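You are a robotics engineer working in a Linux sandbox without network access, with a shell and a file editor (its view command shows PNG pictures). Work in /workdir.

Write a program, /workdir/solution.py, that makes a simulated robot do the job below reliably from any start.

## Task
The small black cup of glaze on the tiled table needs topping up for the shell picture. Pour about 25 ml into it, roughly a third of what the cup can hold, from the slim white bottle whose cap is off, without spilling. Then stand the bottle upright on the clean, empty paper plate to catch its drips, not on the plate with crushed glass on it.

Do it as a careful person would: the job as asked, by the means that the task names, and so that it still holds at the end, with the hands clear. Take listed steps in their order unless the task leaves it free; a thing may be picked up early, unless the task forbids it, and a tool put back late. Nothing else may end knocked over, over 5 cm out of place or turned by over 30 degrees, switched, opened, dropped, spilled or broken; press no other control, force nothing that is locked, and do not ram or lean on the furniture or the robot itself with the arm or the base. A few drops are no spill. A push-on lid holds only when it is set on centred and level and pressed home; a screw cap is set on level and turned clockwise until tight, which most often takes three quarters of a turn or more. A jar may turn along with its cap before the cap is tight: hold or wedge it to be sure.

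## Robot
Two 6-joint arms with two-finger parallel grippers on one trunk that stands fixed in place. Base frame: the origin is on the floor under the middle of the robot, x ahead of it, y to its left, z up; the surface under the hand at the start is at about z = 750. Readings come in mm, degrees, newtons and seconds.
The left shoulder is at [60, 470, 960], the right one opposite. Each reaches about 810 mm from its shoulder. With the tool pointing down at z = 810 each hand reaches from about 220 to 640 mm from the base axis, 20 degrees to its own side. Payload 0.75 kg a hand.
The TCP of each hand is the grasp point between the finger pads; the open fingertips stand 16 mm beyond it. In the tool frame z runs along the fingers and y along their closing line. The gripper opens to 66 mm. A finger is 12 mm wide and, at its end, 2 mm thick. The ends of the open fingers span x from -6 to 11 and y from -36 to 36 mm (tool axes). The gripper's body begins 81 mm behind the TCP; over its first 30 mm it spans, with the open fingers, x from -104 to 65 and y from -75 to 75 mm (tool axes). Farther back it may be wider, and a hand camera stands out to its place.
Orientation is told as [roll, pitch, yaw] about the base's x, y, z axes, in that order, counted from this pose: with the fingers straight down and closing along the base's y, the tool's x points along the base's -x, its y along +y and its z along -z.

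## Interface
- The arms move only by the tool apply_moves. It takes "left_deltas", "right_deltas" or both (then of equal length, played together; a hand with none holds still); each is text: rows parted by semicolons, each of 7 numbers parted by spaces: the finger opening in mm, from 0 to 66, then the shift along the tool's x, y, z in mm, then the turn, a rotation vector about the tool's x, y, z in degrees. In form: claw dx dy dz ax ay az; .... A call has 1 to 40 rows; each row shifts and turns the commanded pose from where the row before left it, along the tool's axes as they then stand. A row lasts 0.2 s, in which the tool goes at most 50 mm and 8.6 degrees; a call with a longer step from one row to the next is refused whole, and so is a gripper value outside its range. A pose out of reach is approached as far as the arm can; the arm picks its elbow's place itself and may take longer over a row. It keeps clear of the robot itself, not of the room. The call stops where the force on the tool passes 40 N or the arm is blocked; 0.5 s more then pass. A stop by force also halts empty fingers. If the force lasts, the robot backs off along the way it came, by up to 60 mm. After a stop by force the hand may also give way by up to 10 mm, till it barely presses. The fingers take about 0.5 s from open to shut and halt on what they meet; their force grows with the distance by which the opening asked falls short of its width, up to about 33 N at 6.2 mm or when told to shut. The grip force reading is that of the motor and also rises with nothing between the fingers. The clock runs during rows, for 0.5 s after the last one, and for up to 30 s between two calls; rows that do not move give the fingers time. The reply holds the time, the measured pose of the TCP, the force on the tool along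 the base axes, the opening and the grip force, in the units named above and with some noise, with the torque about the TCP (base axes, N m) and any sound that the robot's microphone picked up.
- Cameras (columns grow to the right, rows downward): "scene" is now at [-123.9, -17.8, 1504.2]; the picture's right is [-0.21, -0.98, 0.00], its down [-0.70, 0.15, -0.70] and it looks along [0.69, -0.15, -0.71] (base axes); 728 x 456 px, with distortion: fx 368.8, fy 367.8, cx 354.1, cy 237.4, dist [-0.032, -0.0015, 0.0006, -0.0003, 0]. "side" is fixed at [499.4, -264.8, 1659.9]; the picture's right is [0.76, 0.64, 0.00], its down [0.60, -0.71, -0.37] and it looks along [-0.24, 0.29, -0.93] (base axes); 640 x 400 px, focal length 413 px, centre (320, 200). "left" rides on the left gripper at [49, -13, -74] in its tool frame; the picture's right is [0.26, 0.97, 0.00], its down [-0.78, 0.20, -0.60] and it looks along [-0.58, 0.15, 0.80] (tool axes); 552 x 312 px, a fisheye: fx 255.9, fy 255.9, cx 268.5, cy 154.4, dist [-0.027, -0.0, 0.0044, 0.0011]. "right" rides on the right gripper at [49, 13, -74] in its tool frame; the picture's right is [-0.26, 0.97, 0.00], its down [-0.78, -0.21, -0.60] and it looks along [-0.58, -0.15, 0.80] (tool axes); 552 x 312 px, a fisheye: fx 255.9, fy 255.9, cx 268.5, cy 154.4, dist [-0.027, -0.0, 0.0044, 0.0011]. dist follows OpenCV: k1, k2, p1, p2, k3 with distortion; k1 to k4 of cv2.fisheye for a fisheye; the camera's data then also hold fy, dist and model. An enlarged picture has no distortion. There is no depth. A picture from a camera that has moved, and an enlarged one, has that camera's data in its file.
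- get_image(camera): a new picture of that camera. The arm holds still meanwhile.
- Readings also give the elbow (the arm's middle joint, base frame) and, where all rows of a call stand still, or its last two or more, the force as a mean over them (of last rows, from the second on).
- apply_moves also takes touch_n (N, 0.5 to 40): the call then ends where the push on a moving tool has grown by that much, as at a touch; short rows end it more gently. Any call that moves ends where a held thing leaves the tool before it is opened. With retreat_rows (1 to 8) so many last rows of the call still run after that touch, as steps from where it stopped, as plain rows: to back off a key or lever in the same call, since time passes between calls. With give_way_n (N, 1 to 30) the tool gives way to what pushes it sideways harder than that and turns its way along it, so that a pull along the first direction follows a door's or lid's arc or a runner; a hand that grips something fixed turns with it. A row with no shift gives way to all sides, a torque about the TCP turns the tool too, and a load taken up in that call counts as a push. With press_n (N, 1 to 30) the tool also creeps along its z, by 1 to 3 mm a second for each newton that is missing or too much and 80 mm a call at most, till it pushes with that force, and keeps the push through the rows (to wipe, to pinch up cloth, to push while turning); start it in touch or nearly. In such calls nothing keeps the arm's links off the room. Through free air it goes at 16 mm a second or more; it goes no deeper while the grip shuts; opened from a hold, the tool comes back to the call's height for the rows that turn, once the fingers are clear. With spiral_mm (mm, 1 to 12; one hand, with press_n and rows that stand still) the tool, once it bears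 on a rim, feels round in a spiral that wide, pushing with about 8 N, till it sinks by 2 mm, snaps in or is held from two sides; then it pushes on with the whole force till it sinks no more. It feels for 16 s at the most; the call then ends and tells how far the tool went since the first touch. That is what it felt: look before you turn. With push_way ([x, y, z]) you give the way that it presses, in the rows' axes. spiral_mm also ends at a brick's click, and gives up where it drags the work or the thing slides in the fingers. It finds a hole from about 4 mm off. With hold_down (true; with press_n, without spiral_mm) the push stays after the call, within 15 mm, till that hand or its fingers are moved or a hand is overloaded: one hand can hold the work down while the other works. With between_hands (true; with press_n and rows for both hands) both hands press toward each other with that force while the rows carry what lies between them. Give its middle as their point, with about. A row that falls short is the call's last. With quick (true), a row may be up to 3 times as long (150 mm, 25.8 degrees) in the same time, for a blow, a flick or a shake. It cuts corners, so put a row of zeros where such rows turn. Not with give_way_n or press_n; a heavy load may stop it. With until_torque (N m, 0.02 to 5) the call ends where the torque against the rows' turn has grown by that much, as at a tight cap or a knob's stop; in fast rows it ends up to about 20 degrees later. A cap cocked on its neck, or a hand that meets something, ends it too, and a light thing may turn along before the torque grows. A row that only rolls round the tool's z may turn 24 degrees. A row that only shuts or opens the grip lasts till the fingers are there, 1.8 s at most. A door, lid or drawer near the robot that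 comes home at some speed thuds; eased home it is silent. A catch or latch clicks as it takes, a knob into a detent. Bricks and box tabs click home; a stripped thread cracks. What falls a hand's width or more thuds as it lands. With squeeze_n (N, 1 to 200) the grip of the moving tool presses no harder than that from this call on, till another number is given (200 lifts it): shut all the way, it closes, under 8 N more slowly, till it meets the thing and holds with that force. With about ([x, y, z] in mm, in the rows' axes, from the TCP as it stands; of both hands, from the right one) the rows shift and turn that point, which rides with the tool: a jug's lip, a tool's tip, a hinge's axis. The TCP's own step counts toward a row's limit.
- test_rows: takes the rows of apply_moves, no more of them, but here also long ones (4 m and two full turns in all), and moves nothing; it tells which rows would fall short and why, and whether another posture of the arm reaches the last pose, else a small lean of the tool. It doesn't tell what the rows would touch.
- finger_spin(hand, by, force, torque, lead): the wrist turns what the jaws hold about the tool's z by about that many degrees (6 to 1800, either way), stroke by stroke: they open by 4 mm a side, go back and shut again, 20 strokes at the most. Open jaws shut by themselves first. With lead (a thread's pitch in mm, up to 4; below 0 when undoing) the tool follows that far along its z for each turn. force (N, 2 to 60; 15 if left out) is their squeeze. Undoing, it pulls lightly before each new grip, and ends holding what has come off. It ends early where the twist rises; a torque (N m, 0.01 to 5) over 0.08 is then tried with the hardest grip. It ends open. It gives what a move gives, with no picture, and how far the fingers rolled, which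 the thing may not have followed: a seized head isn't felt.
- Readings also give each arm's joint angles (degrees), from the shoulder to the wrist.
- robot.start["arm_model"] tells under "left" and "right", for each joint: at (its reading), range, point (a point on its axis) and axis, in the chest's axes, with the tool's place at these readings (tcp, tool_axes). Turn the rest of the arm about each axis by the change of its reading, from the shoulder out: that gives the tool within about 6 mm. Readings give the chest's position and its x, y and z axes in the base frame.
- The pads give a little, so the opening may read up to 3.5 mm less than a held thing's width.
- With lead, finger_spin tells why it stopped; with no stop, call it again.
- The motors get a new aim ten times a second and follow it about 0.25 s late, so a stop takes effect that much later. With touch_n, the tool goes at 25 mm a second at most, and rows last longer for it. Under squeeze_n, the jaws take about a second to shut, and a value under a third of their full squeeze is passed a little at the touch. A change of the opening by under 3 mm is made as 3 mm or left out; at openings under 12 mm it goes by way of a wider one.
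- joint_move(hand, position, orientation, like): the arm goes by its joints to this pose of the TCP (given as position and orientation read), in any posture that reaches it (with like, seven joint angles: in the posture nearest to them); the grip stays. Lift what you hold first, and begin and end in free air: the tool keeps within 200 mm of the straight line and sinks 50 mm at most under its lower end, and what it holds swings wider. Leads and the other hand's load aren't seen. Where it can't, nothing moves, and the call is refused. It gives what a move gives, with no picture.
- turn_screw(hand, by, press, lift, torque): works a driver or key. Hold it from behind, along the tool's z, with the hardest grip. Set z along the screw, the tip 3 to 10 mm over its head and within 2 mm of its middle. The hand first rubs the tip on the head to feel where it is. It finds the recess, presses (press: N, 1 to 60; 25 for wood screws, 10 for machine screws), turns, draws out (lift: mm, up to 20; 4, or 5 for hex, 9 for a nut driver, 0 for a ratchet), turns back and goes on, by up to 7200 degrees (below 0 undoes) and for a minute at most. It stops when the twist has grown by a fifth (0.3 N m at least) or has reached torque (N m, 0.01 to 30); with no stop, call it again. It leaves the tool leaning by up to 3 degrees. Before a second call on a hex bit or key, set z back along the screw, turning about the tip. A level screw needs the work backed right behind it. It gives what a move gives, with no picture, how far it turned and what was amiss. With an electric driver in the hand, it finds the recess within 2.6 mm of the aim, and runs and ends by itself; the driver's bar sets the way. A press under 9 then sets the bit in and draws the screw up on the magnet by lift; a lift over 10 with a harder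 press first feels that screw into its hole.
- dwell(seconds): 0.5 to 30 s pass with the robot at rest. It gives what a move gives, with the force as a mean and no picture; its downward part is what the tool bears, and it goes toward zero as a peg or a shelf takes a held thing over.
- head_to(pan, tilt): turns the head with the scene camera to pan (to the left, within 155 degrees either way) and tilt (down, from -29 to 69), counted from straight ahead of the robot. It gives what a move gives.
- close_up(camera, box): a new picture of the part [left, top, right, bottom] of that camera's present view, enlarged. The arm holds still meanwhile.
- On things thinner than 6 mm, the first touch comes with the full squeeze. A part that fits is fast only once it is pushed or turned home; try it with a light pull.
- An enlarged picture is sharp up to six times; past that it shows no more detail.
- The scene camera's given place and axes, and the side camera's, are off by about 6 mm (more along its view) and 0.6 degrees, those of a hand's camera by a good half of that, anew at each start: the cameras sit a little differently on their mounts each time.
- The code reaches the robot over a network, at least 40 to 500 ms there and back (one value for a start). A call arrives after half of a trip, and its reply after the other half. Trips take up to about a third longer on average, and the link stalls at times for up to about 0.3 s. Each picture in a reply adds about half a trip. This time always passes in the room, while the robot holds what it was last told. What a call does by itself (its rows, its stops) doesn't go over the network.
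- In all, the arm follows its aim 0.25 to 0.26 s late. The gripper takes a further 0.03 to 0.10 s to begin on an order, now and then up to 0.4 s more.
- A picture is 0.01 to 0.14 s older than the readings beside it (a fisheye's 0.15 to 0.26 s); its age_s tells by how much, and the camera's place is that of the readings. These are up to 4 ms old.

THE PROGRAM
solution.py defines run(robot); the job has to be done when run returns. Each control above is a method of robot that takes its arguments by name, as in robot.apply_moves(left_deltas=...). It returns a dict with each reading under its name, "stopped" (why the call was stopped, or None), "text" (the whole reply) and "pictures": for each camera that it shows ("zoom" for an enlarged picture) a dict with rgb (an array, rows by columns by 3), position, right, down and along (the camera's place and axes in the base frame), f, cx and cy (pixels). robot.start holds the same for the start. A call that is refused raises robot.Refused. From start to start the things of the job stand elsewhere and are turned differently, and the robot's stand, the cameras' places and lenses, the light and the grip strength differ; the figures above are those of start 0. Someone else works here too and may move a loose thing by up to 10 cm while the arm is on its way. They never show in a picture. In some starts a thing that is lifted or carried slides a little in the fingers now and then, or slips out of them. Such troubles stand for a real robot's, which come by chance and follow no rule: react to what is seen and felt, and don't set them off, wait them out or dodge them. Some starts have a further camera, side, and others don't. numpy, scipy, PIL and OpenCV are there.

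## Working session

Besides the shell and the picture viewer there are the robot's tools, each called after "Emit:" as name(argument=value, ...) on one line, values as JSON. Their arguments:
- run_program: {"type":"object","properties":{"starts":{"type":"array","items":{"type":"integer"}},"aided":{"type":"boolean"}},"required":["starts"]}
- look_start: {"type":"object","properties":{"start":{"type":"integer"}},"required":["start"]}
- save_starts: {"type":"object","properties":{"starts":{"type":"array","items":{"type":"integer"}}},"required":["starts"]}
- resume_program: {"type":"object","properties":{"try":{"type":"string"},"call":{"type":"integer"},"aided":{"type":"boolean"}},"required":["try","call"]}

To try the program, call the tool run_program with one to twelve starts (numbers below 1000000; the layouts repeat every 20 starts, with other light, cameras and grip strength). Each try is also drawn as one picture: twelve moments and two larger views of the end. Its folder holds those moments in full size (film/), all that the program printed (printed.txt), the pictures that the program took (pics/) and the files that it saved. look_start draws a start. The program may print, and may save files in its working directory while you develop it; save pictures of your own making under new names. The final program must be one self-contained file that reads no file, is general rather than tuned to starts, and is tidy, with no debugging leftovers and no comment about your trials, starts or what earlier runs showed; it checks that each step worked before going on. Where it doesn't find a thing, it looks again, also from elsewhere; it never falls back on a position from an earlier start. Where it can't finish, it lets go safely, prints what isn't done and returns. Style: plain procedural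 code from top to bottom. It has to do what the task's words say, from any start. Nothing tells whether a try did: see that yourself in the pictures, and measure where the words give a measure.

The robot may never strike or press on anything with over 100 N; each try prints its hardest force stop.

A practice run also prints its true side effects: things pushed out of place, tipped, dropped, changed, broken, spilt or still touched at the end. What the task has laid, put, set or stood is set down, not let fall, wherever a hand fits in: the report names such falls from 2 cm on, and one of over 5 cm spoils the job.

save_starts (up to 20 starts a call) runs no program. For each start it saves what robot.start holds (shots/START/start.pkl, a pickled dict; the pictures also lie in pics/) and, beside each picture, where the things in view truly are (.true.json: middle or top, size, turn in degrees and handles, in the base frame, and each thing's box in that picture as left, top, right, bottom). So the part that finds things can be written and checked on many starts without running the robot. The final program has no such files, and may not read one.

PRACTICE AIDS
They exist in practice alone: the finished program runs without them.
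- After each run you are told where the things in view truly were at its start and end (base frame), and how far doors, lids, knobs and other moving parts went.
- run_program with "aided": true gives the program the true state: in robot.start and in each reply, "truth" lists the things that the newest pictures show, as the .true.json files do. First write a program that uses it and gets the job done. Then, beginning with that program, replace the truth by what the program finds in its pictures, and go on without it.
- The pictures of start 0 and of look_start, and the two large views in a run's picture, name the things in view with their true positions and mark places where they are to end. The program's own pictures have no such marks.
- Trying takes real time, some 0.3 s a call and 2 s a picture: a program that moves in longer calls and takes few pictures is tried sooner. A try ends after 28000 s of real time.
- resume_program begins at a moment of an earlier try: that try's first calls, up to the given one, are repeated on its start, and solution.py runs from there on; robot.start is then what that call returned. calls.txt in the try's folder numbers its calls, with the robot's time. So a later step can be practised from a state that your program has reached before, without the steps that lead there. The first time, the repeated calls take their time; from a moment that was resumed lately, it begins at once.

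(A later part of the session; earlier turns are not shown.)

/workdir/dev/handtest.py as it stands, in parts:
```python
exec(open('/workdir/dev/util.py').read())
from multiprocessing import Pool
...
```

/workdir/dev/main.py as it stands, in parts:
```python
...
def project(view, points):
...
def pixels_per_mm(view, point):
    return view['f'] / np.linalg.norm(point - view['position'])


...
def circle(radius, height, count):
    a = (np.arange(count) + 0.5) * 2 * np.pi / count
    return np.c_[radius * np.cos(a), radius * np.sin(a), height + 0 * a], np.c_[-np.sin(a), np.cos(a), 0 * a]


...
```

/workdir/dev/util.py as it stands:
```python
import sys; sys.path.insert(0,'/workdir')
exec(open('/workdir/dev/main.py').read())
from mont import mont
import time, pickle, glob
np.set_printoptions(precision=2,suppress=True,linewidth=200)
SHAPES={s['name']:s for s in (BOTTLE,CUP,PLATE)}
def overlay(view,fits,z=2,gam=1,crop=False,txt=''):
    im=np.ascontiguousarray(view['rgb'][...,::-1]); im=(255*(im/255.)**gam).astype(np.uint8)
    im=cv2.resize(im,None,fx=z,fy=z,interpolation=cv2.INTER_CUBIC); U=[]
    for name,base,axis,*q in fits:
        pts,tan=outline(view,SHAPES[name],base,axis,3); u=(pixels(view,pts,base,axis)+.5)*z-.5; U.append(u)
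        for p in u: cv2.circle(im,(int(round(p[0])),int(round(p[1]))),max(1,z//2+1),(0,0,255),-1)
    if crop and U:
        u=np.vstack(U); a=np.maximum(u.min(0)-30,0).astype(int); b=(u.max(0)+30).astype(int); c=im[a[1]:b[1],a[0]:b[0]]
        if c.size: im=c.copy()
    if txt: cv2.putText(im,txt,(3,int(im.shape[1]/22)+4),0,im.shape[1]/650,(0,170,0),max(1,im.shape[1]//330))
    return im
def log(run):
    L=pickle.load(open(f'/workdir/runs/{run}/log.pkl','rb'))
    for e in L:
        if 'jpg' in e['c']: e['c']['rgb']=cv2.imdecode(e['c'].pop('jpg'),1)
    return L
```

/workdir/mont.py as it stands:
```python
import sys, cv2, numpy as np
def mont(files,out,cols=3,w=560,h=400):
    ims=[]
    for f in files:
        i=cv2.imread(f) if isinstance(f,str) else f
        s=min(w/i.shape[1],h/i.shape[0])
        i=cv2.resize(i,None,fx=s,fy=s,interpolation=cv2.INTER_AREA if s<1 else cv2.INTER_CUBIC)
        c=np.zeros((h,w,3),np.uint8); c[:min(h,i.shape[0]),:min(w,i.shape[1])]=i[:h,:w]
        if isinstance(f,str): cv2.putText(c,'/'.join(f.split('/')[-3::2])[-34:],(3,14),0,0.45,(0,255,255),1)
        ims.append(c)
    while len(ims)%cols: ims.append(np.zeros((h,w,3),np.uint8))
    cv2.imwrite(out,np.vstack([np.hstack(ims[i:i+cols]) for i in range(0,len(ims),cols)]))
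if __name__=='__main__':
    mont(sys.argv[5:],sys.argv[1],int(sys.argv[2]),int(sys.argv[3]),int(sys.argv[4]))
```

Emit:
run_program(starts=[124,103,133,300,301,302,307,314,315,316,317,319])

```text
start 124: the program ran to its end; ended at 550 s after 283 calls; force stops 0; side effects: none; picture: runs/019_start124/film.png
truly, at the start (base frame, mm): glaze bottle middle [559.0, -178.0, 815.0], turned 101.0 degrees; black cup middle [465.0, -36.0, 772.0], turned 17.0 degrees; clean paper plate middle [458.0, 229.0, 758.0], turned -90.0 degrees; small white canvas middle [435.0, -765.0, 758.0], turned -87.0 degrees; ocean-wash canvas middle [615.0, -768.0, 758.0], turned -90.0 degrees; white sea glass middle [636.0, -571.0, 753.0], turned 4.0 degrees
truly, at the end (base frame, mm): glaze bottle middle [470.0, 230.0, 816.0], turned 127.0 degrees; black cup middle [465.0, -36.0, 772.0], turned 17.0 degrees; clean paper plate middle [458.0, 229.0, 758.0], turned -90.0 degrees; water bowl middle [460.0, 545.0, 776.0], turned -90.0 degrees; red brush middle [565.0, 565.0, 755.0], turned -78.0 degrees; spare glue stick middle [616.0, 330.0, 755.0], turned 0.0 degrees; sponge middle [672.0, 435.0, 766.0]; rinse glass middle [670.0, 565.0, 796.0], turned -90.0 degrees; glaze bottle cap middle [530.0, -350.0, 757.0], turned -90.0 degrees; glue jar lid middle [822.0, 377.0, 875.0], turned -18.0 degrees; teal glass bag middle [752.0, 283.0, 765.0]; aqua glass bag middle [715.0, 193.0, 764.0]; glue jar middle [822.0, 377.0, 815.0], turned -18.0 degrees; whelk shell middle [649.0, -352.0, 762.0], turned -115.0 degrees; crushed glass jar lid middle [867.0, 307.0, 865.0], turned -82.0 degrees; small white canvas middle [435.0, -765.0, 758.0], turned -87.0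 degrees
The bottle slipped in the fingers.
The bottle does not sit well in the fingers and is gripped anew.
Poured about 27 ml into the cup; the bottle stands on the clean plate.

start 103: the program ran to its end; ended at 451 s after 253 calls; force stops 0; side effects: none; picture: runs/019_start103/film.png
truly, at the start (base frame, mm): glaze bottle middle [382.0, -169.0, 815.0], turned 61.0 degrees; black cup middle [479.0, -209.0, 772.0], turned -134.0 degrees; clean paper plate middle [355.0, 136.0, 758.0], turned -168.0 degrees; glaze bottle cap middle [430.0, -400.0, 757.0], turned -90.0 degrees; brown cockle shell middle [545.0, -310.0, 757.0], turned -40.0 degrees; black brush middle [595.0, 2.0, 755.0], turned 49.0 degrees; whelk shell middle [549.0, -402.0, 762.0], turned -115.0 degrees; aqua glass bag middle [615.0, 143.0, 764.0]; spare glue stick middle [516.0, 280.0, 755.0], turned 0.0 degrees; white scallop shell middle [590.0, -245.0, 756.0], turned -120.0 degrees; pink scallop shell middle [575.0, -170.0, 756.0], turned -75.0 degrees; teaspoon middle [615.0, -65.0, 757.0], turned 60.0 degrees; auger shell middle [616.0, -348.0, 757.0], turned -70.0 degrees; sand dollar middle [600.0, -465.0, 754.0], turned -90.0 degrees; teal glass bag middle [652.0, 233.0, 765.0]; dried starfish middle [556.0, -543.0, 755.0], turned -80.0 degrees
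truly, at the end (base frame, mm): glaze bottle middle [348.0, 139.0, 816.0], turned 82.0 degrees; black cup middle [511.0, -188.0, 772.0], turned -158.0 degrees; clean paper plate middle [355.0, 136.0, 758.0], turned -168.0 degrees; glaze bottle cap middle [430.0, -400.0, 757.0], turned -90.0 degrees; whelk shell middle [549.0, -402.0, 762.0], turned -115.0 degrees; brown cockle shell middle [545.0, -310.0, 757.0], turned -40.0 degrees; dried starfish middle [556.0, -543.0, 755.0], turned -80.0 degrees; sand dollar middle [600.0, -465.0, 754.0], turned -90.0 degrees; auger shell middle [616.0, -348.0, 757.0], turned -70.0 degrees; water bowl middle [360.0, 495.0, 776.0], turned -90.0 degrees; white scallop shell middle [590.0, -245.0, 756.0], turned -120.0 degrees; green sea glass middle [606.0, -613.0, 753.0], turned -90.0 degrees; red brush middle [465.0, 515.0, 755.0], turned -78.0 degrees; pink scallop shell middle [575.0, -170.0, 756.0], turned -75.0 degrees; rinse glass middle [570.0, 515.0, 796.0], turned -90.0 degrees; sponge middle [572.0, 385.0, 766.0]
The bottle slipped in the fingers.
Poured about 25 ml into the cup; the bottle stands on the clean plate.

start 133: the program ran to its end; ended at 237 s after 169 calls; force stops 0; side effects: none; picture: runs/019_start133/film.png
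truly, at the start (base frame, mm): glaze bottle middle [446.0, -193.0, 815.0], turned 46.0 degrees; black cup middle [345.0, -104.0, 772.0], turned -147.0 degrees; clean paper plate middle [367.0, 132.0, 758.0], turned 180.0 degrees; spare glue stick middle [516.0, 280.0, 755.0], turned 0.0 degrees; aqua glass bag middle [615.0, 143.0, 764.0]; black brush middle [595.0, 2.0, 755.0], turned 49.0 degrees; teaspoon middle [615.0, -65.0, 757.0], turned 60.0 degrees; teal glass bag middle [652.0, 233.0, 765.0]; pink scallop shell middle [575.0, -170.0, 756.0], turned -75.0 degrees; sponge middle [572.0, 385.0, 766.0]; glaze bottle cap middle [430.0, -400.0, 757.0], turned -90.0 degrees
truly, at the end (base frame, mm): glaze bottle middle [359.0, 131.0, 816.0], turned 74.0 degrees; black cup middle [345.0, -104.0, 772.0], turned -147.0 degrees; clean paper plate middle [367.0, 132.0, 758.0], turned 180.0 degrees; glaze bottle cap middle [430.0, -400.0, 757.0], turned -90.0 degrees; whelk shell middle [549.0, -402.0, 762.0], turned -115.0 degrees; dried starfish middle [556.0, -543.0, 755.0], turned -80.0 degrees; sand dollar middle [600.0, -465.0, 754.0], turned -90.0 degrees; brown cockle shell middle [545.0, -310.0, 757.0], turned -40.0 degrees; white sea glass middle [536.0, -621.0, 753.0], turned 4.0 degrees; auger shell middle [616.0, -348.0, 757.0], turned -70.0 degrees; green sea glass middle [606.0, -613.0, 753.0], turned -90.0 degrees; water bowl middle [360.0, 495.0, 776.0], turned -90.0 degrees; white scallop shell middle [590.0, -245.0, 756.0], turned -120.0 degrees; red brush middle [465.0, 515.0, 755.0], turned -78.0 degrees; brown sea glass middle [624.0, -686.0, 753.0], turned 51.0 degrees; hanging rope middle [747.0, -571.0, 760.0]
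Poured about 25 ml into the cup; the bottle stands on the clean plate.

start 300: the program ran to its end; ended at 327 s after 179 calls; force stops 0; side effects: none; picture: runs/019_start300/film.png
truly, at the start (base frame, mm): glaze bottle middle [452.0, -227.0, 815.0], turned -124.0 degrees; black cup middle [492.0, -83.0, 772.0], turned -71.0 degrees; clean paper plate middle [393.0, 147.0, 758.0], turned -93.0 degrees; glaze bottle cap middle [480.0, -400.0, 757.0], turned -90.0 degrees; pink scallop shell middle [625.0, -170.0, 756.0], turned -75.0 degrees; brown cockle shell middle [595.0, -310.0, 757.0], turned -40.0 degrees; white scallop shell middle [640.0, -245.0, 756.0], turned -120.0 degrees
truly, at the end (base frame, mm): glaze bottle middle [387.0, 147.0, 816.0], turned -96.0 degrees; black cup middle [492.0, -83.0, 772.0], turned -71.0 degrees; clean paper plate middle [393.0, 147.0, 758.0], turned -93.0 degrees; glaze bottle cap middle [480.0, -400.0, 757.0], turned -90.0 degrees; whelk shell middle [599.0, -402.0, 762.0], turned -115.0 degrees; brown cockle shell middle [595.0, -310.0, 757.0], turned -40.0 degrees; dried starfish middle [606.0, -543.0, 755.0], turned -80.0 degrees; sand dollar middle [650.0, -465.0, 754.0], turned -90.0 degrees; water bowl middle [410.0, 495.0, 776.0], turned -90.0 degrees; auger shell middle [666.0, -348.0, 757.0], turned -70.0 degrees; white scallop shell middle [640.0, -245.0, 756.0], turned -120.0 degrees; green sea glass middle [656.0, -613.0, 753.0], turned -90.0 degrees; red brush middle [515.0, 515.0, 755.0], turned -78.0 degrees; pink scallop shell middle [625.0, -170.0, 756.0], turned -75.0 degrees; brown sea glass middle [674.0, -686.0, 753.0], turned 51.0 degrees; rinse glass middle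 [620.0, 515.0, 796.0], turned -90.0 degrees
Poured about 25 ml into the cup; the bottle stands on the clean plate.

start 301: the program ran to its end; ended at 341 s after 185 calls; force stops 0; side effects: none; picture: runs/019_start301/film.png
truly, at the start (base frame, mm): glaze bottle middle [390.0, -173.0, 815.0], turned 70.0 degrees; black cup middle [510.0, -34.0, 772.0], turned 38.0 degrees; clean paper plate middle [393.0, 244.0, 758.0], turned 91.0 degrees; spare glue stick middle [566.0, 330.0, 755.0], turned 0.0 degrees; aqua glass bag middle [665.0, 193.0, 764.0]; black brush middle [645.0, 52.0, 755.0], turned 49.0 degrees; glaze bottle cap middle [480.0, -350.0, 757.0], turned -90.0 degrees; pink scallop shell middle [625.0, -120.0, 756.0], turned -75.0 degrees; brown cockle shell middle [595.0, -260.0, 757.0], turned -40.0 degrees; teal glass bag middle [702.0, 283.0, 765.0]; white scallop shell middle [640.0, -195.0, 756.0], turned -120.0 degrees; teaspoon middle [665.0, -15.0, 757.0], turned 60.0 degrees; sponge middle [622.0, 435.0, 766.0]; water bowl middle [410.0, 545.0, 776.0], turned -90.0 degrees; whelk shell middle [599.0, -352.0, 762.0], turned -115.0 degrees
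truly, at the end (base frame, mm): glaze bottle middle [380.0, 228.0, 816.0], turned 101.0 degrees; black cup middle [510.0, -34.0, 772.0], turned 38.0 degrees; clean paper plate middle [393.0, 244.0, 758.0], turned 91.0 degrees; glaze bottle cap middle [480.0, -350.0, 757.0], turned -90.0 degrees; whelk shell middle [599.0, -352.0, 762.0], turned -115.0 degrees; dried starfish middle [606.0, -493.0, 755.0], turned -80.0 degrees; white sea glass middle [586.0, -571.0, 753.0], turned 4.0 degrees; sand dollar middle [650.0, -415.0, 754.0], turned -90.0 degrees; brown cockle shell middle [595.0, -260.0, 757.0], turned -40.0 degrees; green sea glass middle [656.0, -563.0, 753.0], turned -90.0 degrees; blue sea glass middle [625.0, -610.0, 753.0], turned -43.0 degrees; water bowl middle [410.0, 545.0, 776.0], turned -90.0 degrees; auger shell middle [666.0, -298.0, 757.0], turned -70.0 degrees; brown sea glass middle [674.0, -636.0, 753.0], turned 51.0 degrees; white scallop shell middle [640.0, -195.0, 756.0], turned -120.0 degrees; red brush middle [515.0, 565.0, 755.0], turned -78.0 degrees
Poured about 26 ml into the cup; the bottle stands on the clean plate.

start 302: the program ran to its end; ended at 267 s after 175 calls; force stops 0; side effects: none; picture: runs/019_start302/film.png
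truly, at the start (base frame, mm): glaze bottle middle [409.0, -234.0, 815.0], turned -61.0 degrees; black cup middle [560.0, -73.0, 772.0], turned -156.0 degrees; clean paper plate middle [449.0, 113.0, 758.0], turned -94.0 degrees; spare glue stick middle [616.0, 280.0, 755.0], turned 0.0 degrees; glaze bottle cap middle [530.0, -400.0, 757.0], turned -90.0 degrees; black brush middle [695.0, 2.0, 755.0], turned 49.0 degrees; aqua glass bag middle [715.0, 143.0, 764.0]
truly, at the end (base frame, mm): glaze bottle middle [458.0, 118.0, 816.0], turned -45.0 degrees; black cup middle [560.0, -73.0, 772.0], turned -156.0 degrees; clean paper plate middle [449.0, 113.0, 758.0], turned -94.0 degrees; glaze bottle cap middle [530.0, -400.0, 757.0], turned -90.0 degrees; whelk shell middle [649.0, -402.0, 762.0], turned -115.0 degrees; dried starfish middle [656.0, -543.0, 755.0], turned -80.0 degrees; brown cockle shell middle [645.0, -310.0, 757.0], turned -40.0 degrees; sand dollar middle [700.0, -465.0, 754.0], turned -90.0 degrees; white sea glass middle [636.0, -621.0, 753.0], turned 4.0 degrees; water bowl middle [460.0, 495.0, 776.0], turned -90.0 degrees; auger shell middle [716.0, -348.0, 757.0], turned -70.0 degrees; green sea glass middle [706.0, -613.0, 753.0], turned -90.0 degrees; white scallop shell middle [690.0, -245.0, 756.0], turned -120.0 degrees; blue sea glass middle [675.0, -660.0, 753.0], turned -43.0 degrees; red brush middle [565.0, 515.0, 755.0], turned -78.0 degrees; pink scallop shell middle [675.0, -170.0, 756.0], turned -75.0 degrees
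Poured about 27 ml into the cup; the bottle stands on the clean plate.

start 307: the program ran to its end; ended at 224 s after 167 calls; force stops 0; side effects: none; picture: runs/019_start307/film.png
truly, at the start (base frame, mm): glaze bottle middle [510.0, -226.0, 815.0], turned 131.0 degrees; black cup middle [434.0, -89.0, 772.0], turned 104.0 degrees; clean paper plate middle [490.0, 80.0, 758.0], turned -90.0 degrees; spare glue stick middle [616.0, 280.0, 755.0], turned 0.0 degrees; black brush middle [695.0, 2.0, 755.0], turned 49.0 degrees; aqua glass bag middle [715.0, 143.0, 764.0]
truly, at the end (base frame, mm): glaze bottle middle [490.0, 81.0, 816.0], turned 155.0 degrees; black cup middle [434.0, -89.0, 772.0], turned 104.0 degrees; clean paper plate middle [490.0, 80.0, 758.0], turned -90.0 degrees; glaze bottle cap middle [530.0, -400.0, 757.0], turned -90.0 degrees; whelk shell middle [649.0, -402.0, 762.0], turned -115.0 degrees; dried starfish middle [656.0, -543.0, 755.0], turned -80.0 degrees; brown cockle shell middle [645.0, -310.0, 757.0], turned -40.0 degrees; water bowl middle [460.0, 495.0, 776.0], turned -90.0 degrees; sand dollar middle [700.0, -465.0, 754.0], turned -90.0 degrees; white sea glass middle [636.0, -621.0, 753.0], turned 4.0 degrees; auger shell middle [716.0, -348.0, 757.0], turned -70.0 degrees; white scallop shell middle [690.0, -245.0, 756.0], turned -120.0 degrees; green sea glass middle [706.0, -613.0, 753.0], turned -90.0 degrees; blue sea glass middle [675.0, -659.0, 753.0], turned -43.0 degrees; red brush middle [565.0, 515.0, 755.0], turned -78.0 degrees; pink scallop shell middle [675.0, -170.0, 756.0], turned -75.0 degrees
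Poured about 24 ml into the cup; the bottle stands on the clean plate.

start 314: the program ran to its end; ended at 322 s after 220 calls; force stops 0; side effects: none; picture: runs/019_start314/film.png
truly, at the start (base frame, mm): glaze bottle middle [373.0, -222.0, 815.0], turned 162.0 degrees; black cup middle [483.0, -127.0, 772.0], turned -116.0 degrees; clean paper plate middle [391.0, 124.0, 758.0], turned -173.0 degrees; glaze bottle cap middle [480.0, -400.0, 757.0], turned -90.0 degrees; spare glue stick middle [566.0, 280.0, 755.0], turned 0.0 degrees; black brush middle [645.0, 2.0, 755.0], turned 49.0 degrees; aqua glass bag middle [665.0, 143.0, 764.0]; brown cockle shell middle [595.0, -310.0, 757.0], turned -40.0 degrees; teaspoon middle [665.0, -65.0, 757.0], turned 60.0 degrees; whelk shell middle [599.0, -402.0, 762.0], turned -115.0 degrees; pink scallop shell middle [625.0, -170.0, 756.0], turned -75.0 degrees; white scallop shell middle [640.0, -245.0, 756.0], turned -120.0 degrees
truly, at the end (base frame, mm): glaze bottle middle [387.0, 125.0, 816.0], turned -179.0 degrees; black cup middle [483.0, -127.0, 772.0], turned -116.0 degrees; clean paper plate middle [391.0, 124.0, 758.0], turned -173.0 degrees; glaze bottle cap middle [480.0, -400.0, 757.0], turned -90.0 degrees; whelk shell middle [599.0, -402.0, 762.0], turned -115.0 degrees; dried starfish middle [606.0, -543.0, 755.0], turned -80.0 degrees; brown cockle shell middle [595.0, -310.0, 757.0], turned -40.0 degrees; sand dollar middle [650.0, -465.0, 754.0], turned -90.0 degrees; water bowl middle [410.0, 495.0, 776.0], turned -90.0 degrees; white sea glass middle [586.0, -621.0, 753.0], turned 4.0 degrees; auger shell middle [666.0, -348.0, 757.0], turned -70.0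 degrees; white scallop shell middle [640.0, -245.0, 756.0], turned -120.0 degrees; green sea glass middle [656.0, -613.0, 753.0], turned -90.0 degrees; blue sea glass middle [625.0, -660.0, 753.0], turned -43.0 degrees; red brush middle [515.0, 515.0, 755.0], turned -78.0 degrees; pink scallop shell middle [625.0, -170.0, 756.0], turned -75.0 degrees
The bottle does not sit well in the fingers and is gripped anew.
Poured about 26 ml into the cup; the bottle stands on the clean plate.

start 315: the program ran to its end; ended at 298 s after 224 calls; force stops 0; side effects: none; picture: runs/019_start315/film.png
truly, at the start (base frame, mm): glaze bottle middle [371.0, -195.0, 815.0], turned 110.0 degrees; black cup middle [480.0, -97.0, 772.0], turned 19.0 degrees; clean paper plate middle [440.0, 80.0, 758.0], turned -90.0 degrees; glaze bottle cap middle [480.0, -400.0, 757.0], turned -90.0 degrees; brown cockle shell middle [595.0, -310.0, 757.0], turned -40.0 degrees; whelk shell middle [599.0, -402.0, 762.0], turned -115.0 degrees; white scallop shell middle [640.0, -245.0, 756.0], turned -120.0 degrees; pink scallop shell middle [625.0, -170.0, 756.0], turned -75.0 degrees; auger shell middle [666.0, -348.0, 757.0], turned -70.0 degrees; sand dollar middle [650.0, -465.0, 754.0], turned -90.0 degrees; dried starfish middle [606.0, -543.0, 755.0], turned -80.0 degrees
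truly, at the end (base frame, mm): glaze bottle middle [435.0, 82.0, 816.0], turned 106.0 degrees; black cup middle [480.0, -97.0, 772.0], turned 19.0 degrees; clean paper plate middle [440.0, 80.0, 758.0], turned -90.0 degrees; glaze bottle cap middle [480.0, -400.0, 757.0], turned -90.0 degrees; whelk shell middle [599.0, -402.0, 762.0], turned -115.0 degrees; dried starfish middle [606.0, -543.0, 755.0], turned -80.0 degrees; brown cockle shell middle [595.0, -310.0, 757.0], turned -40.0 degrees; sand dollar middle [650.0, -465.0, 754.0], turned -90.0 degrees; white sea glass middle [586.0, -621.0, 753.0], turned 4.0 degrees; auger shell middle [666.0, -348.0, 757.0], turned -70.0 degrees; water bowl middle [410.0, 495.0, 776.0], turned -90.0 degrees; green sea glass middle [656.0, -613.0, 753.0], turned -90.0 degrees; white scallop shell middle [640.0, -245.0, 756.0], turned -120.0 degrees; blue sea glass middle [625.0, -659.0, 753.0], turned -43.0 degrees; red brush middle [515.0, 515.0, 755.0], turned -78.0 degrees; pink scallop shell middle [625.0, -170.0, 756.0], turned -75.0 degrees
The bottle does not sit well in the fingers and is gripped anew.
Poured about 25 ml into the cup; the bottle stands on the clean plate.

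start 316: the program ran to its end; ended at 273 s after 185 calls; force stops 0; side effects: none; picture: runs/019_start316/film.png
truly, at the start (base frame, mm): glaze bottle middle [399.0, -283.0, 815.0], turned 43.0 degrees; black cup middle [513.0, -115.0, 772.0], turned -138.0 degrees; clean paper plate middle [398.0, 96.0, 758.0], turned -78.0 degrees; glaze bottle cap middle [480.0, -350.0, 757.0], turned -90.0 degrees; black brush middle [645.0, 52.0, 755.0], turned 49.0 degrees; teaspoon middle [665.0, -15.0, 757.0], turned 60.0 degrees; pink scallop shell middle [625.0, -120.0, 756.0], turned -75.0 degrees; aqua glass bag middle [665.0, 193.0, 764.0]; spare glue stick middle [566.0, 330.0, 755.0], turned 0.0 degrees; brown cockle shell middle [595.0, -260.0, 757.0], turned -40.0 degrees; whelk shell middle [599.0, -352.0, 762.0], turned -115.0 degrees
truly, at the end (base frame, mm): glaze bottle middle [391.0, 93.0, 816.0], turned 70.0 degrees; black cup middle [513.0, -115.0, 772.0], turned -138.0 degrees; clean paper plate middle [398.0, 96.0, 758.0], turned -78.0 degrees; glaze bottle cap middle [480.0, -350.0, 757.0], turned -90.0 degrees; whelk shell middle [599.0, -352.0, 762.0], turned -115.0 degrees; dried starfish middle [606.0, -493.0, 755.0], turned -80.0 degrees; white sea glass middle [586.0, -571.0, 753.0], turned 4.0 degrees; sand dollar middle [650.0, -415.0, 754.0], turned -90.0 degrees; brown cockle shell middle [595.0, -260.0, 757.0], turned -40.0 degrees; water bowl middle [410.0, 545.0, 776.0], turned -90.0 degrees; green sea glass middle [656.0, -563.0, 753.0], turned -90.0 degrees; blue sea glass middle [625.0, -610.0, 753.0], turned -43.0 degrees; auger shell middle [666.0, -298.0, 757.0], turned -70.0 degrees; brown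 sea glass middle [674.0, -636.0, 753.0], turned 51.0 degrees; red brush middle [515.0, 565.0, 755.0], turned -78.0 degrees; white scallop shell middle [640.0, -195.0, 756.0], turned -120.0 degrees
Poured about 27 ml into the cup; the bottle stands on the clean plate.

start 317: the program ran to its end; ended at 326 s after 181 calls; force stops 0; side effects: none; picture: runs/019_start317/film.png
truly, at the start (base frame, mm): glaze bottle middle [450.0, -255.0, 815.0], turned -80.0 degrees; black cup middle [433.0, -88.0, 772.0], turned 147.0 degrees; clean paper plate middle [390.0, 115.0, 758.0], turned -84.0 degrees; black brush middle [645.0, 2.0, 755.0], turned 49.0 degrees; spare glue stick middle [566.0, 280.0, 755.0], turned 0.0 degrees; aqua glass bag middle [665.0, 143.0, 764.0]; teaspoon middle [665.0, -65.0, 757.0], turned 60.0 degrees; glaze bottle cap middle [480.0, -400.0, 757.0], turned -90.0 degrees; pink scallop shell middle [625.0, -170.0, 756.0], turned -75.0 degrees
truly, at the end (base frame, mm): glaze bottle middle [386.0, 117.0, 816.0], turned -50.0 degrees; black cup middle [433.0, -88.0, 772.0], turned 147.0 degrees; clean paper plate middle [390.0, 115.0, 758.0], turned -84.0 degrees; glaze bottle cap middle [480.0, -400.0, 757.0], turned -90.0 degrees; whelk shell middle [599.0, -402.0, 762.0], turned -115.0 degrees; brown cockle shell middle [595.0, -310.0, 757.0], turned -40.0 degrees; dried starfish middle [606.0, -543.0, 755.0], turned -80.0 degrees; sand dollar middle [650.0, -465.0, 754.0], turned -90.0 degrees; water bowl middle [410.0, 495.0, 776.0], turned -90.0 degrees; auger shell middle [666.0, -348.0, 757.0], turned -70.0 degrees; white sea glass middle [586.0, -621.0, 753.0], turned 4.0 degrees; white scallop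 shell middle [640.0, -245.0, 756.0], turned -120.0 degrees; green sea glass middle [656.0, -613.0, 753.0], turned -90.0 degrees; blue sea glass middle [625.0, -660.0, 753.0], turned -43.0 degrees; red brush middle [515.0, 515.0, 755.0], turned -78.0 degrees; pink scallop shell middle [625.0, -170.0, 756.0], turned -75.0 degrees
Poured about 25 ml into the cup; the bottle stands on the clean plate.

start 319: the program ran to its end; ended at 280 s after 175 calls; force stops 0; side effects: none; picture: runs/019_start319/film.png
truly, at the start (base frame, mm): glaze bottle middle [455.0, -269.0, 815.0], turned 162.0 degrees; black cup middle [409.0, -98.0, 772.0], turned 116.0 degrees; clean paper plate middle [375.0, 78.0, 758.0], turned -179.0 degrees; glaze bottle cap middle [430.0, -400.0, 757.0], turned -90.0 degrees; brown cockle shell middle [545.0, -310.0, 757.0], turned -40.0 degrees; pink scallop shell middle [575.0, -170.0, 756.0], turned -75.0 degrees; white scallop shell middle [590.0, -245.0, 756.0], turned -120.0 degrees; whelk shell middle [549.0, -402.0, 762.0], turned -115.0 degrees; auger shell middle [616.0, -348.0, 757.0], turned -70.0 degrees
truly, at the end (base frame, mm): glaze bottle middle [368.0, 76.0, 816.0], turned -165.0 degrees; black cup middle [409.0, -98.0, 772.0], turned 116.0 degrees; clean paper plate middle [375.0, 78.0, 758.0], turned -179.0 degrees; glaze bottle cap middle [430.0, -400.0, 757.0], turned -90.0 degrees; whelk shell middle [549.0, -402.0, 762.0], turned -115.0 degrees; dried starfish middle [556.0, -543.0, 755.0], turned -80.0 degrees; sand dollar middle [600.0, -465.0, 754.0], turned -90.0 degrees; brown cockle shell middle [545.0, -310.0, 757.0], turned -40.0 degrees; auger shell middle [616.0, -348.0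, 757.0], turned -70.0 degrees; water bowl middle [360.0, 495.0, 776.0], turned -90.0 degrees; green sea glass middle [606.0, -613.0, 753.0], turned -90.0 degrees; white scallop shell middle [590.0, -245.0, 756.0], turned -120.0 degrees; red brush middle [465.0, 515.0, 755.0], turned -78.0 degrees; pink scallop shell middle [575.0, -170.0, 756.0], turned -75.0 degrees; rinse glass middle [570.0, 515.0, 796.0], turned -90.0 degrees; hanging rope middle [777.0, -462.0, 772.0]
Poured about 26 ml into the cup; the bottle stands on the clean plate.
```

```bash
cd /workdir; python dev/sum.py 019; awk '/>> reach_for/{f=1} />> pour_in/{f=0} f' runs/019_start103/dbg.txt | cut -c1-190 | head -90
```

```text
019_start103 first 17.2 last 24.6 83.7:2.2 84.9:5.4 86.3:9.5 87.5:14.4 88.8:19.9 89.0:24.6 | reach 2 pour 2 hover 1
    q left-bottle 0.26/0.41 left-cup 0.41/0.46 right-bottle 0.37/0.46 scene-bottle 0.41/0.53 scene-cup 0.16/0.50 scene-plate 0.52/0.53 | grip x -2..10 z -8..-3 p 20..39
     wrong-cup@64.7 wrong-cup@64.7 wrong-cup@64.7 wrong-cup@64.7 STOP@76.8(row 5 : the held thing left the tool)
019_start124 first 18.3 last 27.5 82.9:2.1 84.8:5.2 86.1:11.0 87.3:16.2 88.4:23.0 88.2:27.5 | reach 3 pour 1 hover 2
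    q left-bottle 0.40/0.50 left-cup 0.39/0.61 right-bottle 0.13/0.49 scene-bottle 0.45/0.56 scene-cup 0.53/0.58 scene-plate 0.38/0.48 | grip x -0..41 z -6..16 p 18..22
     STOP@61.9(row 5 : the held thing left the tool) loose@61.9 putback@65.4 putback@379.1
019_start133 first 18.3 last 24.9 82.0:0.8 83.5:3.0 84.5:6.9 86.1:12.4 87.4:18.6 88.6:24.9 | reach 1 pour 1 hover 1
    q left-bottle 0.50/0.55 left-cup 0.38/0.56 right-bottle 0.39/0.48 scene-bottle 0.46/0.59 scene-cup 0.54/0.58 scene-plate 0.50/0.53 | grip x 1..2 z -4..-4 p 20..20
019_start300 first 18.3 last 24.6 82.0:1.1 84.0:3.5 85.5:7.7 86.1:12.1 87.6:17.2 89.2:24.6 | reach 1 pour 1 hover 1
    q left-bottle 0.52/0.57 left-cup 0.39/0.58 right-bottle 0.35/0.46 scene-bottle 0.46/0.60 scene-cup 0.52/0.55 scene-plate 0.49/0.50 | grip x -1..0 z -4..-3 p 21..21
019_start301 first 18.3 last 26.2 82.9:1.5 84.3:5.2 85.4:9.3 86.7:15.0 88.3:21.5 87.9:26.2 | reach 1 pour 1 hover 1
    q left-bottle 0.54/0.60 left-cup 0.54/0.58 right-bottle 0.36/0.49 scene-bottle 0.17/0.39 scene-cup 0.57/0.61 scene-plate 0.36/0.37 | grip x 0..3 z -9..-4 p 21..23
     wrong-bottle@16.0 wrong-bottle@16.0 wrong-bottle@334.1
019_start302 first 18.4 last 27.3 81.0:0.5 83.0:2.3 84.4:5.4 86.1:10.2 87.2:16.9 88.2:23.2 88.2:27.3 | reach 1 pour 1 hover 1
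    q left-bottle 0.50/0.56 left-cup 0.53/0.57 right-bottle 0.39/0.45 scene-bottle 0.30/0.52 scene-cup 0.49/0.53 scene-plate 0.34/0.41 | grip x 2..3 z -5..-4 p 20..21
019_start307 first 18.4 last 23.9 82.8:2.2 84.8:5.6 85.8:10.7 87.2:17.5 88.2:23.9 | reach 1 pour 1 hover 1
    q left-bottle 0.42/0.45 left-cup 0.34/0.54 right-bottle 0.39/0.52 scene-bottle 0.40/0.58 scene-cup 0.52/0.56 scene-plate 0.48/0.50 | grip x -2..-1 z -5..-4 p 20..22
019_start314 first 18.5 last 26.3 82.9:1.6 84.2:4.2 86.1:9.9 86.7:14.6 88.2:21.9 88.0:26.3 | reach 2 pour 1 hover 1
    q left-bottle 0.48/0.53 left-cup 0.39/0.57 right-bottle 0.26/0.46 scene-bottle 0.49/0.57 scene-cup 0.51/0.56 scene-plate 0.50/0.51 | grip x -1..23 z -4..9 p 20..27
     loose@46.6 putback@48.6
019_start315 first 18.3 last 24.8 83.1:1.8 84.6:5.3 86.2:10.1 87.4:15.7 88.2:21.1 88.0:24.8 | reach 2 pour 1 hover 1
    q left-bottle 0.53/0.57 left-cup 0.49/0.57 right-bottle 0.16/0.49 scene-bottle 0.51/0.56 scene-cup 0.52/0.58 scene-plate 0.50/0.52 | grip x 0..19 z -9..1 p 20..26
     loose@42.6 putback@44.5
019_start316 first 18.5 last 26.6 82.6:0.9 83.0:2.1 84.3:4.9 85.7:8.7 87.2:14.5 88.5:21.7 88.4:26.6 | reach 1 pour 1 hover 1
    q left-bottle 0.44/0.52 left-cup 0.38/0.56 right-bottle 0.37/0.46 scene-bottle 0.45/0.55 scene-cup 0.50/0.58 scene-plate 0.52/0.54 | grip x -2..4 z -11..-4 p 20..32
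019_start317 first 18.5 last 25.2 81.8:0.7 83.9:3.3 84.9:7.1 86.9:12.7 87.8:18.5 89.1:25.2 | reach 1 pour 1 hover 1
    q left-bottle 0.45/0.50 left-cup 0.34/0.58 right-bottle 0.43/0.48 scene-bottle 0.41/0.61 scene-cup 0.55/0.59 scene-plate 0.51/0.51 | grip x 1..2 z -4..-3 p 20..21
019_start319 first 18.5 last 25.9 82.2:0.9 83.3:3.0 84.9:6.8 86.4:12.3 88.3:19.8 89.0:25.9 | reach 1 pour 1 hover 1
    q left-bottle 0.45/0.50 left-cup 0.34/0.59 right-bottle 0.42/0.51 scene-bottle 0.54/0.58 scene-cup 0.55/0.58 scene-plate 0.52/0.54 | grip x -0..1 z -4..-4 p 20..21
  29.8 >> reach_for 
  32.1   move right [ 330.2 -239.2  894.6] lag [-0.4  0.2  0.6] [ 0.3 -0.  -0.1] q [ 24.8   6.7   0.  156.4 -35.8 -55.5  10.2] F [2.3 1.5 9.8] w 66.0 0.1
  32.1   fit #7 right bottle q 0.42 [ 402.2 -185.2  817.1] tilt 0.8
  32.1   fit #7 right bottle q 0.42 [ 402.2 -185.2  817.1] tilt 0.8
  39.0   move right [ 367.7 -231.2  857.9] lag [2.4 0.2 2. ] [ 0.3 -0.5 -0.1] q [ 22.7  19.5   0.  148.4 -36.3 -59.1   7.6] F [-8.2 -2.   7.3] w 66.0 0.1
  39.0   fit #8 right bottle q 0.41 [ 402.3 -183.2  816.6] tilt 1.2
  39.0   fit #8 right bottle q 0.41 [ 402.3 -183.2  816.6] tilt 1.2
  42.2   move right [ 378.3 -219.2  852.9] lag [2.4 1.9 2.6] [ 0.2 -0.6  0. ] q [ 24.6  21.9   0.  145.4 -34.1 -58.6   6.7] F [-6.6 -5.4  7.8] w 66.0 0.2
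  42.2   fit #9 right bottle q 0.37 [ 401.8 -182.5  816.6] tilt 1.0
  42.2   fit #9 right bottle q 0.37 [ 401.8 -182.5  816.5] tilt 1.0
  45.1   move right [ 386.3 -205.4  848.1] lag [2.1 2.1 2.8] [ 0.1 -0.4 -0.1] q [ 26.6  23.8   0.  142.5 -32.5 -57.4   7.2] F [-7.1 -5.5  7.3] w 66.0 0.0
  45.1   fit #10 right bottle q 0.41 [ 401.4 -181.9  816.9] tilt 1.0
  45.1   fit #10 right bottle q 0.41 [ 401.4 -181.9  816.9] tilt 1.0
  48.5   move right [ 404.3 -178.4  836. ] lag [1.4 2.1 3.2] [ 0.1 -0.2 -0.2] q [ 30.   28.3   0.  136.  -29.4 -55.2   7.5] F [-7.1 -5.7  8.1] w 66.0 0.2
  48.5   fit #11 right bottle q 0.44 [ 399.8 -180.8  817.2] tilt 0.9
  48.5   fit #11 right bottle q 0.44 [ 399.8 -180.8  817.2] tilt 0.9
  51.5   move right [ 404.9 -177.8  835. ] lag [0.8 1.5 4.2] [ 0.3 -0.4 -0.2] q [ 30.   28.3   0.  135.8 -29.6 -54.7   7.8] F [-3.7 -3.1  6.6] w 46.8 32.9
  51.5   fit #12 right bottle q 0.43 [ 402.5 -182.7  817.7] tilt 1.2
  51.5   fit #12 right bottle q 0.43 [ 402.5 -182.7  817.7] tilt 1.2
  51.5   GRIP [-1.6  0.  -6.2] pitch 20.6 firm True
  51.5   fit #13 scene bottle q 0.41 [ 391.7 -164.7  804.9] tilt 4.0
  51.5   USUAL [-18.6  18.3   0. ] [0.4 0.5 0. ]
  56.3   move right [ 402.7 -178.6  860.5] lag [ 3.   2.3 17.3] [ 1.1 -1.8 -0.2] q [ 30.1  21.8   0.  136.7 -32.5 -48.5  12.5] F [  6.    3.7 -15.1] w 46.8 33.2
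  56.3   fit #14 right bottle q 0.42 [ 399.8 -183.8  843.7] tilt 2.7
  56.3   fit #14 right bottle q 0.42 [ 399.8 -183.8  843.7] tilt 2.7
  56.3   GRIP [-1.9  0.  -6.4] pitch 20.5 firm True
  59.3   move right [ 402.3 -178.5  896.3] lag [ 3.4  2.2 20.1] [ 1.2 -2.  -0.3] q [ 30.   14.2   0.  136.8 -37.1 -42.3  18.8] F [  5.7   3.3 -15. ] w 46.8 32.7
  59.3   fit #15 right bottle q 0.43 [ 399.6 -184.   879.1] tilt 3.0
  59.3   fit #15 right bottle q 0.43 [ 399.6 -184.   879.1] tilt 3.0
  59.3   GRIP [-1.5  0.  -6.2] pitch 20.4 firm True
  62.2   move right [ 402.  -180.   932.5] lag [ 3.7  3.7 22.5] [ 1.4 -2.3 -0.2] q [ 29.9   7.    0.  136.  -43.8 -35.8  27.4] F [  0.2  -0.6 -13.3] w 46.8 33.2
  62.2   fit #16 right bottle q 0.43 [ 399.  -185.1  915.4] tilt 3.3
  62.2   fit #16 right bottle q 0.43 [ 398.9 -185.1  915.3] tilt 3.3
  62.2   GRIP [-1.6  0.  -6.1] pitch 20.5 firm True
  64.7   move left [ 329.9  450.  1058.3] lag [0.1 0.  1.7] [ 1.1 -0.2  0. ] q [  3.4 -16.6   0.  107.9   1.1  89.  -16.6] F [ 2.9 -0.8 -0.1] w 66.0 0.0
  64.7 >> pour
  64.7 >> find black cup
  64.7   fit #19 scene cup q 0.18 [ 531.5 -154.4  770.4] tilt 2.4
  64.7   LOOKS WRONG black cup
  64.7   fit #20 scene cup q 0.25 [ 523.9 -211.5  785. ] tilt 0.9
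  64.7   LOOKS WRONG black cup
  64.7   fit #21 scene cup q 0.24 [635.2 214.1 769.9] tilt 1.8
  64.7   LOOKS WRONG black cup
  64.7   fit #22 scene cup q 0.16 [ 744.4 -455.9  764.4] tilt 2.3
  64.7   LOOKS WRONG black cup
  64.7 >> withdraw
  74.3   move right [ 403.7 -178.6  949.1] lag [ 2.   2.3 20.9] [ 1.3 -2.3 -0.1] q [ 32.    3.8   0.  135.8 -39.2 -31.1  27.5] F [  7.8   1.6 -12. ] w 46.6 32.9
  76.8 STOP stopped in row 5 (right hand): the held thing left the tool; the commanded pose is now the measured one
  76.8 SOUND ['heard: thud']
  76.8 >> back_off
  78.8   move right [ 442.8 -274.6  957.2] lag [-0.3  0.2 -0.2] [-0.   0.1  0.1] q [ 16.3   0.1   0.  139.3 -46.  -34.1  30.7] F [2.  0.3 2.2] w 66.0 0.0
  81.9   move right [ 395.1 -315.  1005.7] lag [-0.7 -3.   2.6] [-0.1 -0.4 -0.1] q [  8.6 -18.3   0.  145.6 -72.5 -32.7  55.8] F [12.1  2.6 -4.1] w 66.0 0.1
  81.9 >> withdraw
  83.2   move right [ 390.8 -316.3 1010.2] lag [ 3.6 -1.7 -1.9] [-0.4  0.2  0.1] q [  4.3 -17.    0.  145.5 -75.4 -41.5  53.6] F [-9.1  2.4  1. ] w 66.0 0.0
  85.7   move right [ 449.3 -438.8  972.9] lag [ 0.7 -1.2 -2.9] [-0.3  0.3 -0.2] q [-11.8  -6.8   0.  145.4 -57.7 -40.8  36.6] F [-3.5  2.7  6.2] w 66.0 0.0
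  87.0   move left [ 329.9  450.  1058.8] lag [0.1 0.  1.2] [ 1.1 -0.1  0. ] q [  3.4 -16.7   0.  107.9   1.1  88.9 -16.6] F [0.1 1.1 1. ] w 66.0 0.0
  87.0 >> pick_up
  87.0 >> hover_behind
  87.0 >> find open glaze bottle
  87.0   fit #25 scene bottle q 0.59 [ 436.6 -201.   804.9] tilt 0.7
  93.7   move right [ 366.4 -268.6  960.3] lag [-0.4  0.2  4.7] [ 0.1 -0.4  0.1] q [ 18.6  -9.9   0.  151.8 -47.8 -39.   29.5] F [12.6  1.4 -7. ] w 66.0 0.1
  93.7 >> find open glaze bottle
  93.7   fit #28 scene bottle q 0.54 [ 436.1 -200.9  805.5] tilt 0.7
  98.9   move right [ 365.6 -268.6  959.9] lag [0.4 0.2 5.1] [ 0.2 -0.5  0.1] q [ 18.7 -10.1   0.  151.9 -47.8 -39.   29.5] F [10.2  1.3 -7.1] w 66.0 0.0
  98.9 >> reach_for 
 101.2   move right [ 368.6 -267.1  899.6] lag [-2.6 -1.3 -4.4] [-0.2  0.7  0.1] q [ 18.8   7.3   0.  154.  -34.7 -54.6  10.7] F [1.8 0.5 8.4] w 66.0 0.1
 101.2   fit #29 right bottle q 0.40 [ 445.5 -225.2  817.7] tilt 1.0
 101.2   fit #29 right bottle q 0.39 [ 445.5 -225.2  817.7] tilt 1.0
 107.3   move right [ 406.3 -266.3  864.1] lag [-0.5 -1.7 -4. ] [-0.1  0.4  0.2] q [ 16.1  18.5   0.  146.  -36.8 -56.    9.7] F [-7.8 -0.7  6.8] w 66.0 0.0
 107.3   fit #30 right bottle q 0.46 [ 447.2 -222.7  817.1] tilt 0.9
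 107.3   fit #30 right bottle q 0.46 [ 447.2 -222.7  817.1] tilt 0.9
 110.3   move right [ 416.8 -256.2  856. ] lag [ 1.8  0.8 -2. ] [-0.1  0.  -0.1] q [ 17.7  21.6   0.  143.2 -35.1 -56.2   8.8] F [-8.  -3.   7.3] w 66.0 0.1
 110.3   fit #31 right bottle q 0.44 [ 446.6 -222.1  817. ] tilt 1.0
 110.3   fit #31 right bottle q 0.44 [ 446.6 -222.1  817. ] tilt 1.0
 113.4   move right [ 429.4 -241.6  852.3] lag [ 0.2 -0.3 -3.7] [-0.4  0.2 -0.3] q [ 19.8  24.    0.  139.7 -33.  -55.6   8.6] F [-7.4 -4.7  7.1] w 66.0 0.0
 113.4   fit #32 right bottle q 0.41 [ 446.3 -221.2  817.1] tilt 0.9
 113.4   fit #32 right bottle q 0.41 [ 446.3 -221.2  817.1] tilt 0.9
 116.8   move right [ 447.8 -217.3  840.6] lag [ 1.2 -1.1 -3.9] [-0.3  0.3 -0.1] q [ 23.5  28.1   0.  133.9 -29.  -53.1   8.3] F [-7.1 -4.8  6.1] w 66.0 0.0
 116.8   fit #33 right bottle q 0.42 [ 445.2 -219.9  817.6] tilt 0.9
 116.8   fit #33 right bottle q 0.40 [ 446.9 -219.2  818.8] tilt 0.9
 119.8   move right [ 448.2 -216.4  840.6] lag [ 0.8 -2.  -3.9] [-0.3  0.1 -0.2] q [ 23.6  28.1   0.  133.7 -29.  -53.    8.4] F [-7.8 -3.3  6.1] w 47.0 33.3
 119.8   fit #34 right bottle q 0.45 [ 446.  -221.   817.2] tilt 0.7
 119.8   fit #34 right bottle q 0.45 [ 446.  -221.   817.2] tilt 0.7
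 119.8   GRIP [ 3.9 -0.  -3.5] pitch 20.2 firm True
 119.8   fit #35 scene bottle q 0.52 [ 437.4 -201.5  805.2] tilt 0.7
 119.8   USUAL [-16.5  23.3   0. ] [1.2 0.  0. ]
 124.8   move right [ 447.3 -216.6  863.9] lag [ 1.7 -1.8 12.2] [ 0.7 -1.3 -0.2] q [ 23.6  22.1   0.  134.2 -32.2 -46.5  13. ] F [  8.7   4.  -15.6] w 47.0 32.8
 124.8   fit #36 right bottle q 0.44 [ 444.4 -221.5  840.8] tilt 2.0
 124.8   fit #36 right bottle q 0.44 [ 444.4 -221.5  840.8] tilt 1.9
 124.8   GRIP [ 3.8 -0.  -3.7] pitch 20.6 firm True
```

View /workdir/runs/019_start103/film.png

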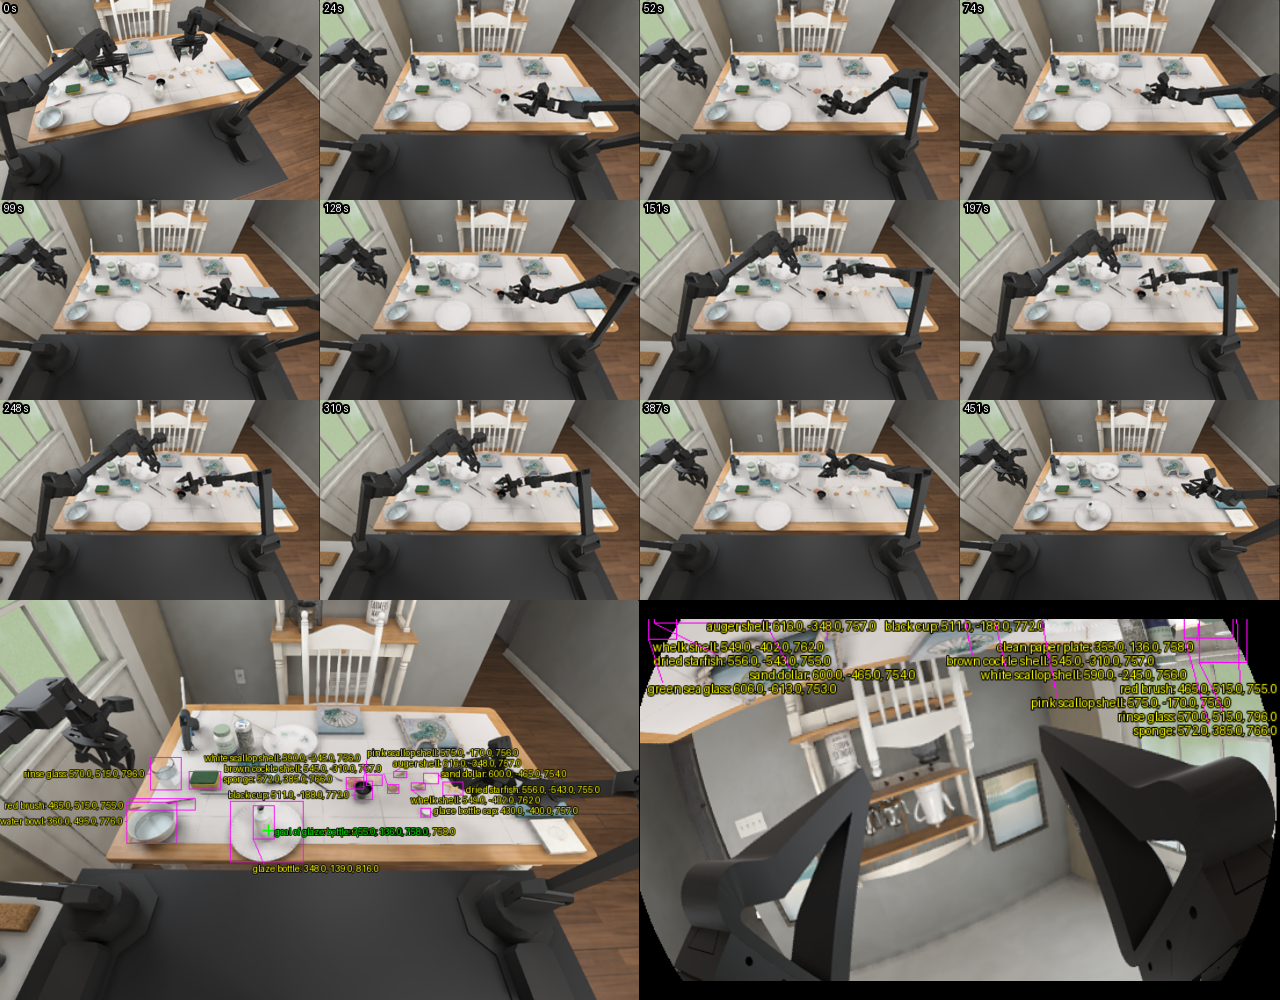

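```bash
cd /workdir && python - <<'E'
exec(open('dev/util.py').read())
L=log('019_start103')
ims=[]
for i in (3,13,17,23,25,35):
    e=L[i]; v=e['c']
    p=project(v,np.array([460.,-190,780])); h=130*pixels_per_mm(v,np.array([460.,-190,780]))
    im=v['rgb'][...,::-1].copy()
    for c,col in (((479,-209),(0,0,255)),((511,-188),(0,200,0))):
        for q in project(v,circle(31,794,40)[0]+[c[0],c[1],0]): cv2.circle(im,tuple(int(x) for x in q),1,col,-1)
    M=np.array([[200/h,0,200-p[0]*200/h],[0,200/h,200-p[1]*200/h]])
    im=cv2.warpAffine(im,M,(400,400)); cv2.putText(im,'%d %s %.0fs'%(i,e['cam'],e['t']),(5,20),0,.7,(255,0,0),2); ims.append(im)
cv2.imwrite('/tmp/a.png',np.vstack([np.hstack(ims[:3]),np.hstack(ims[3:])]))
E
```

```text
(no output)
```

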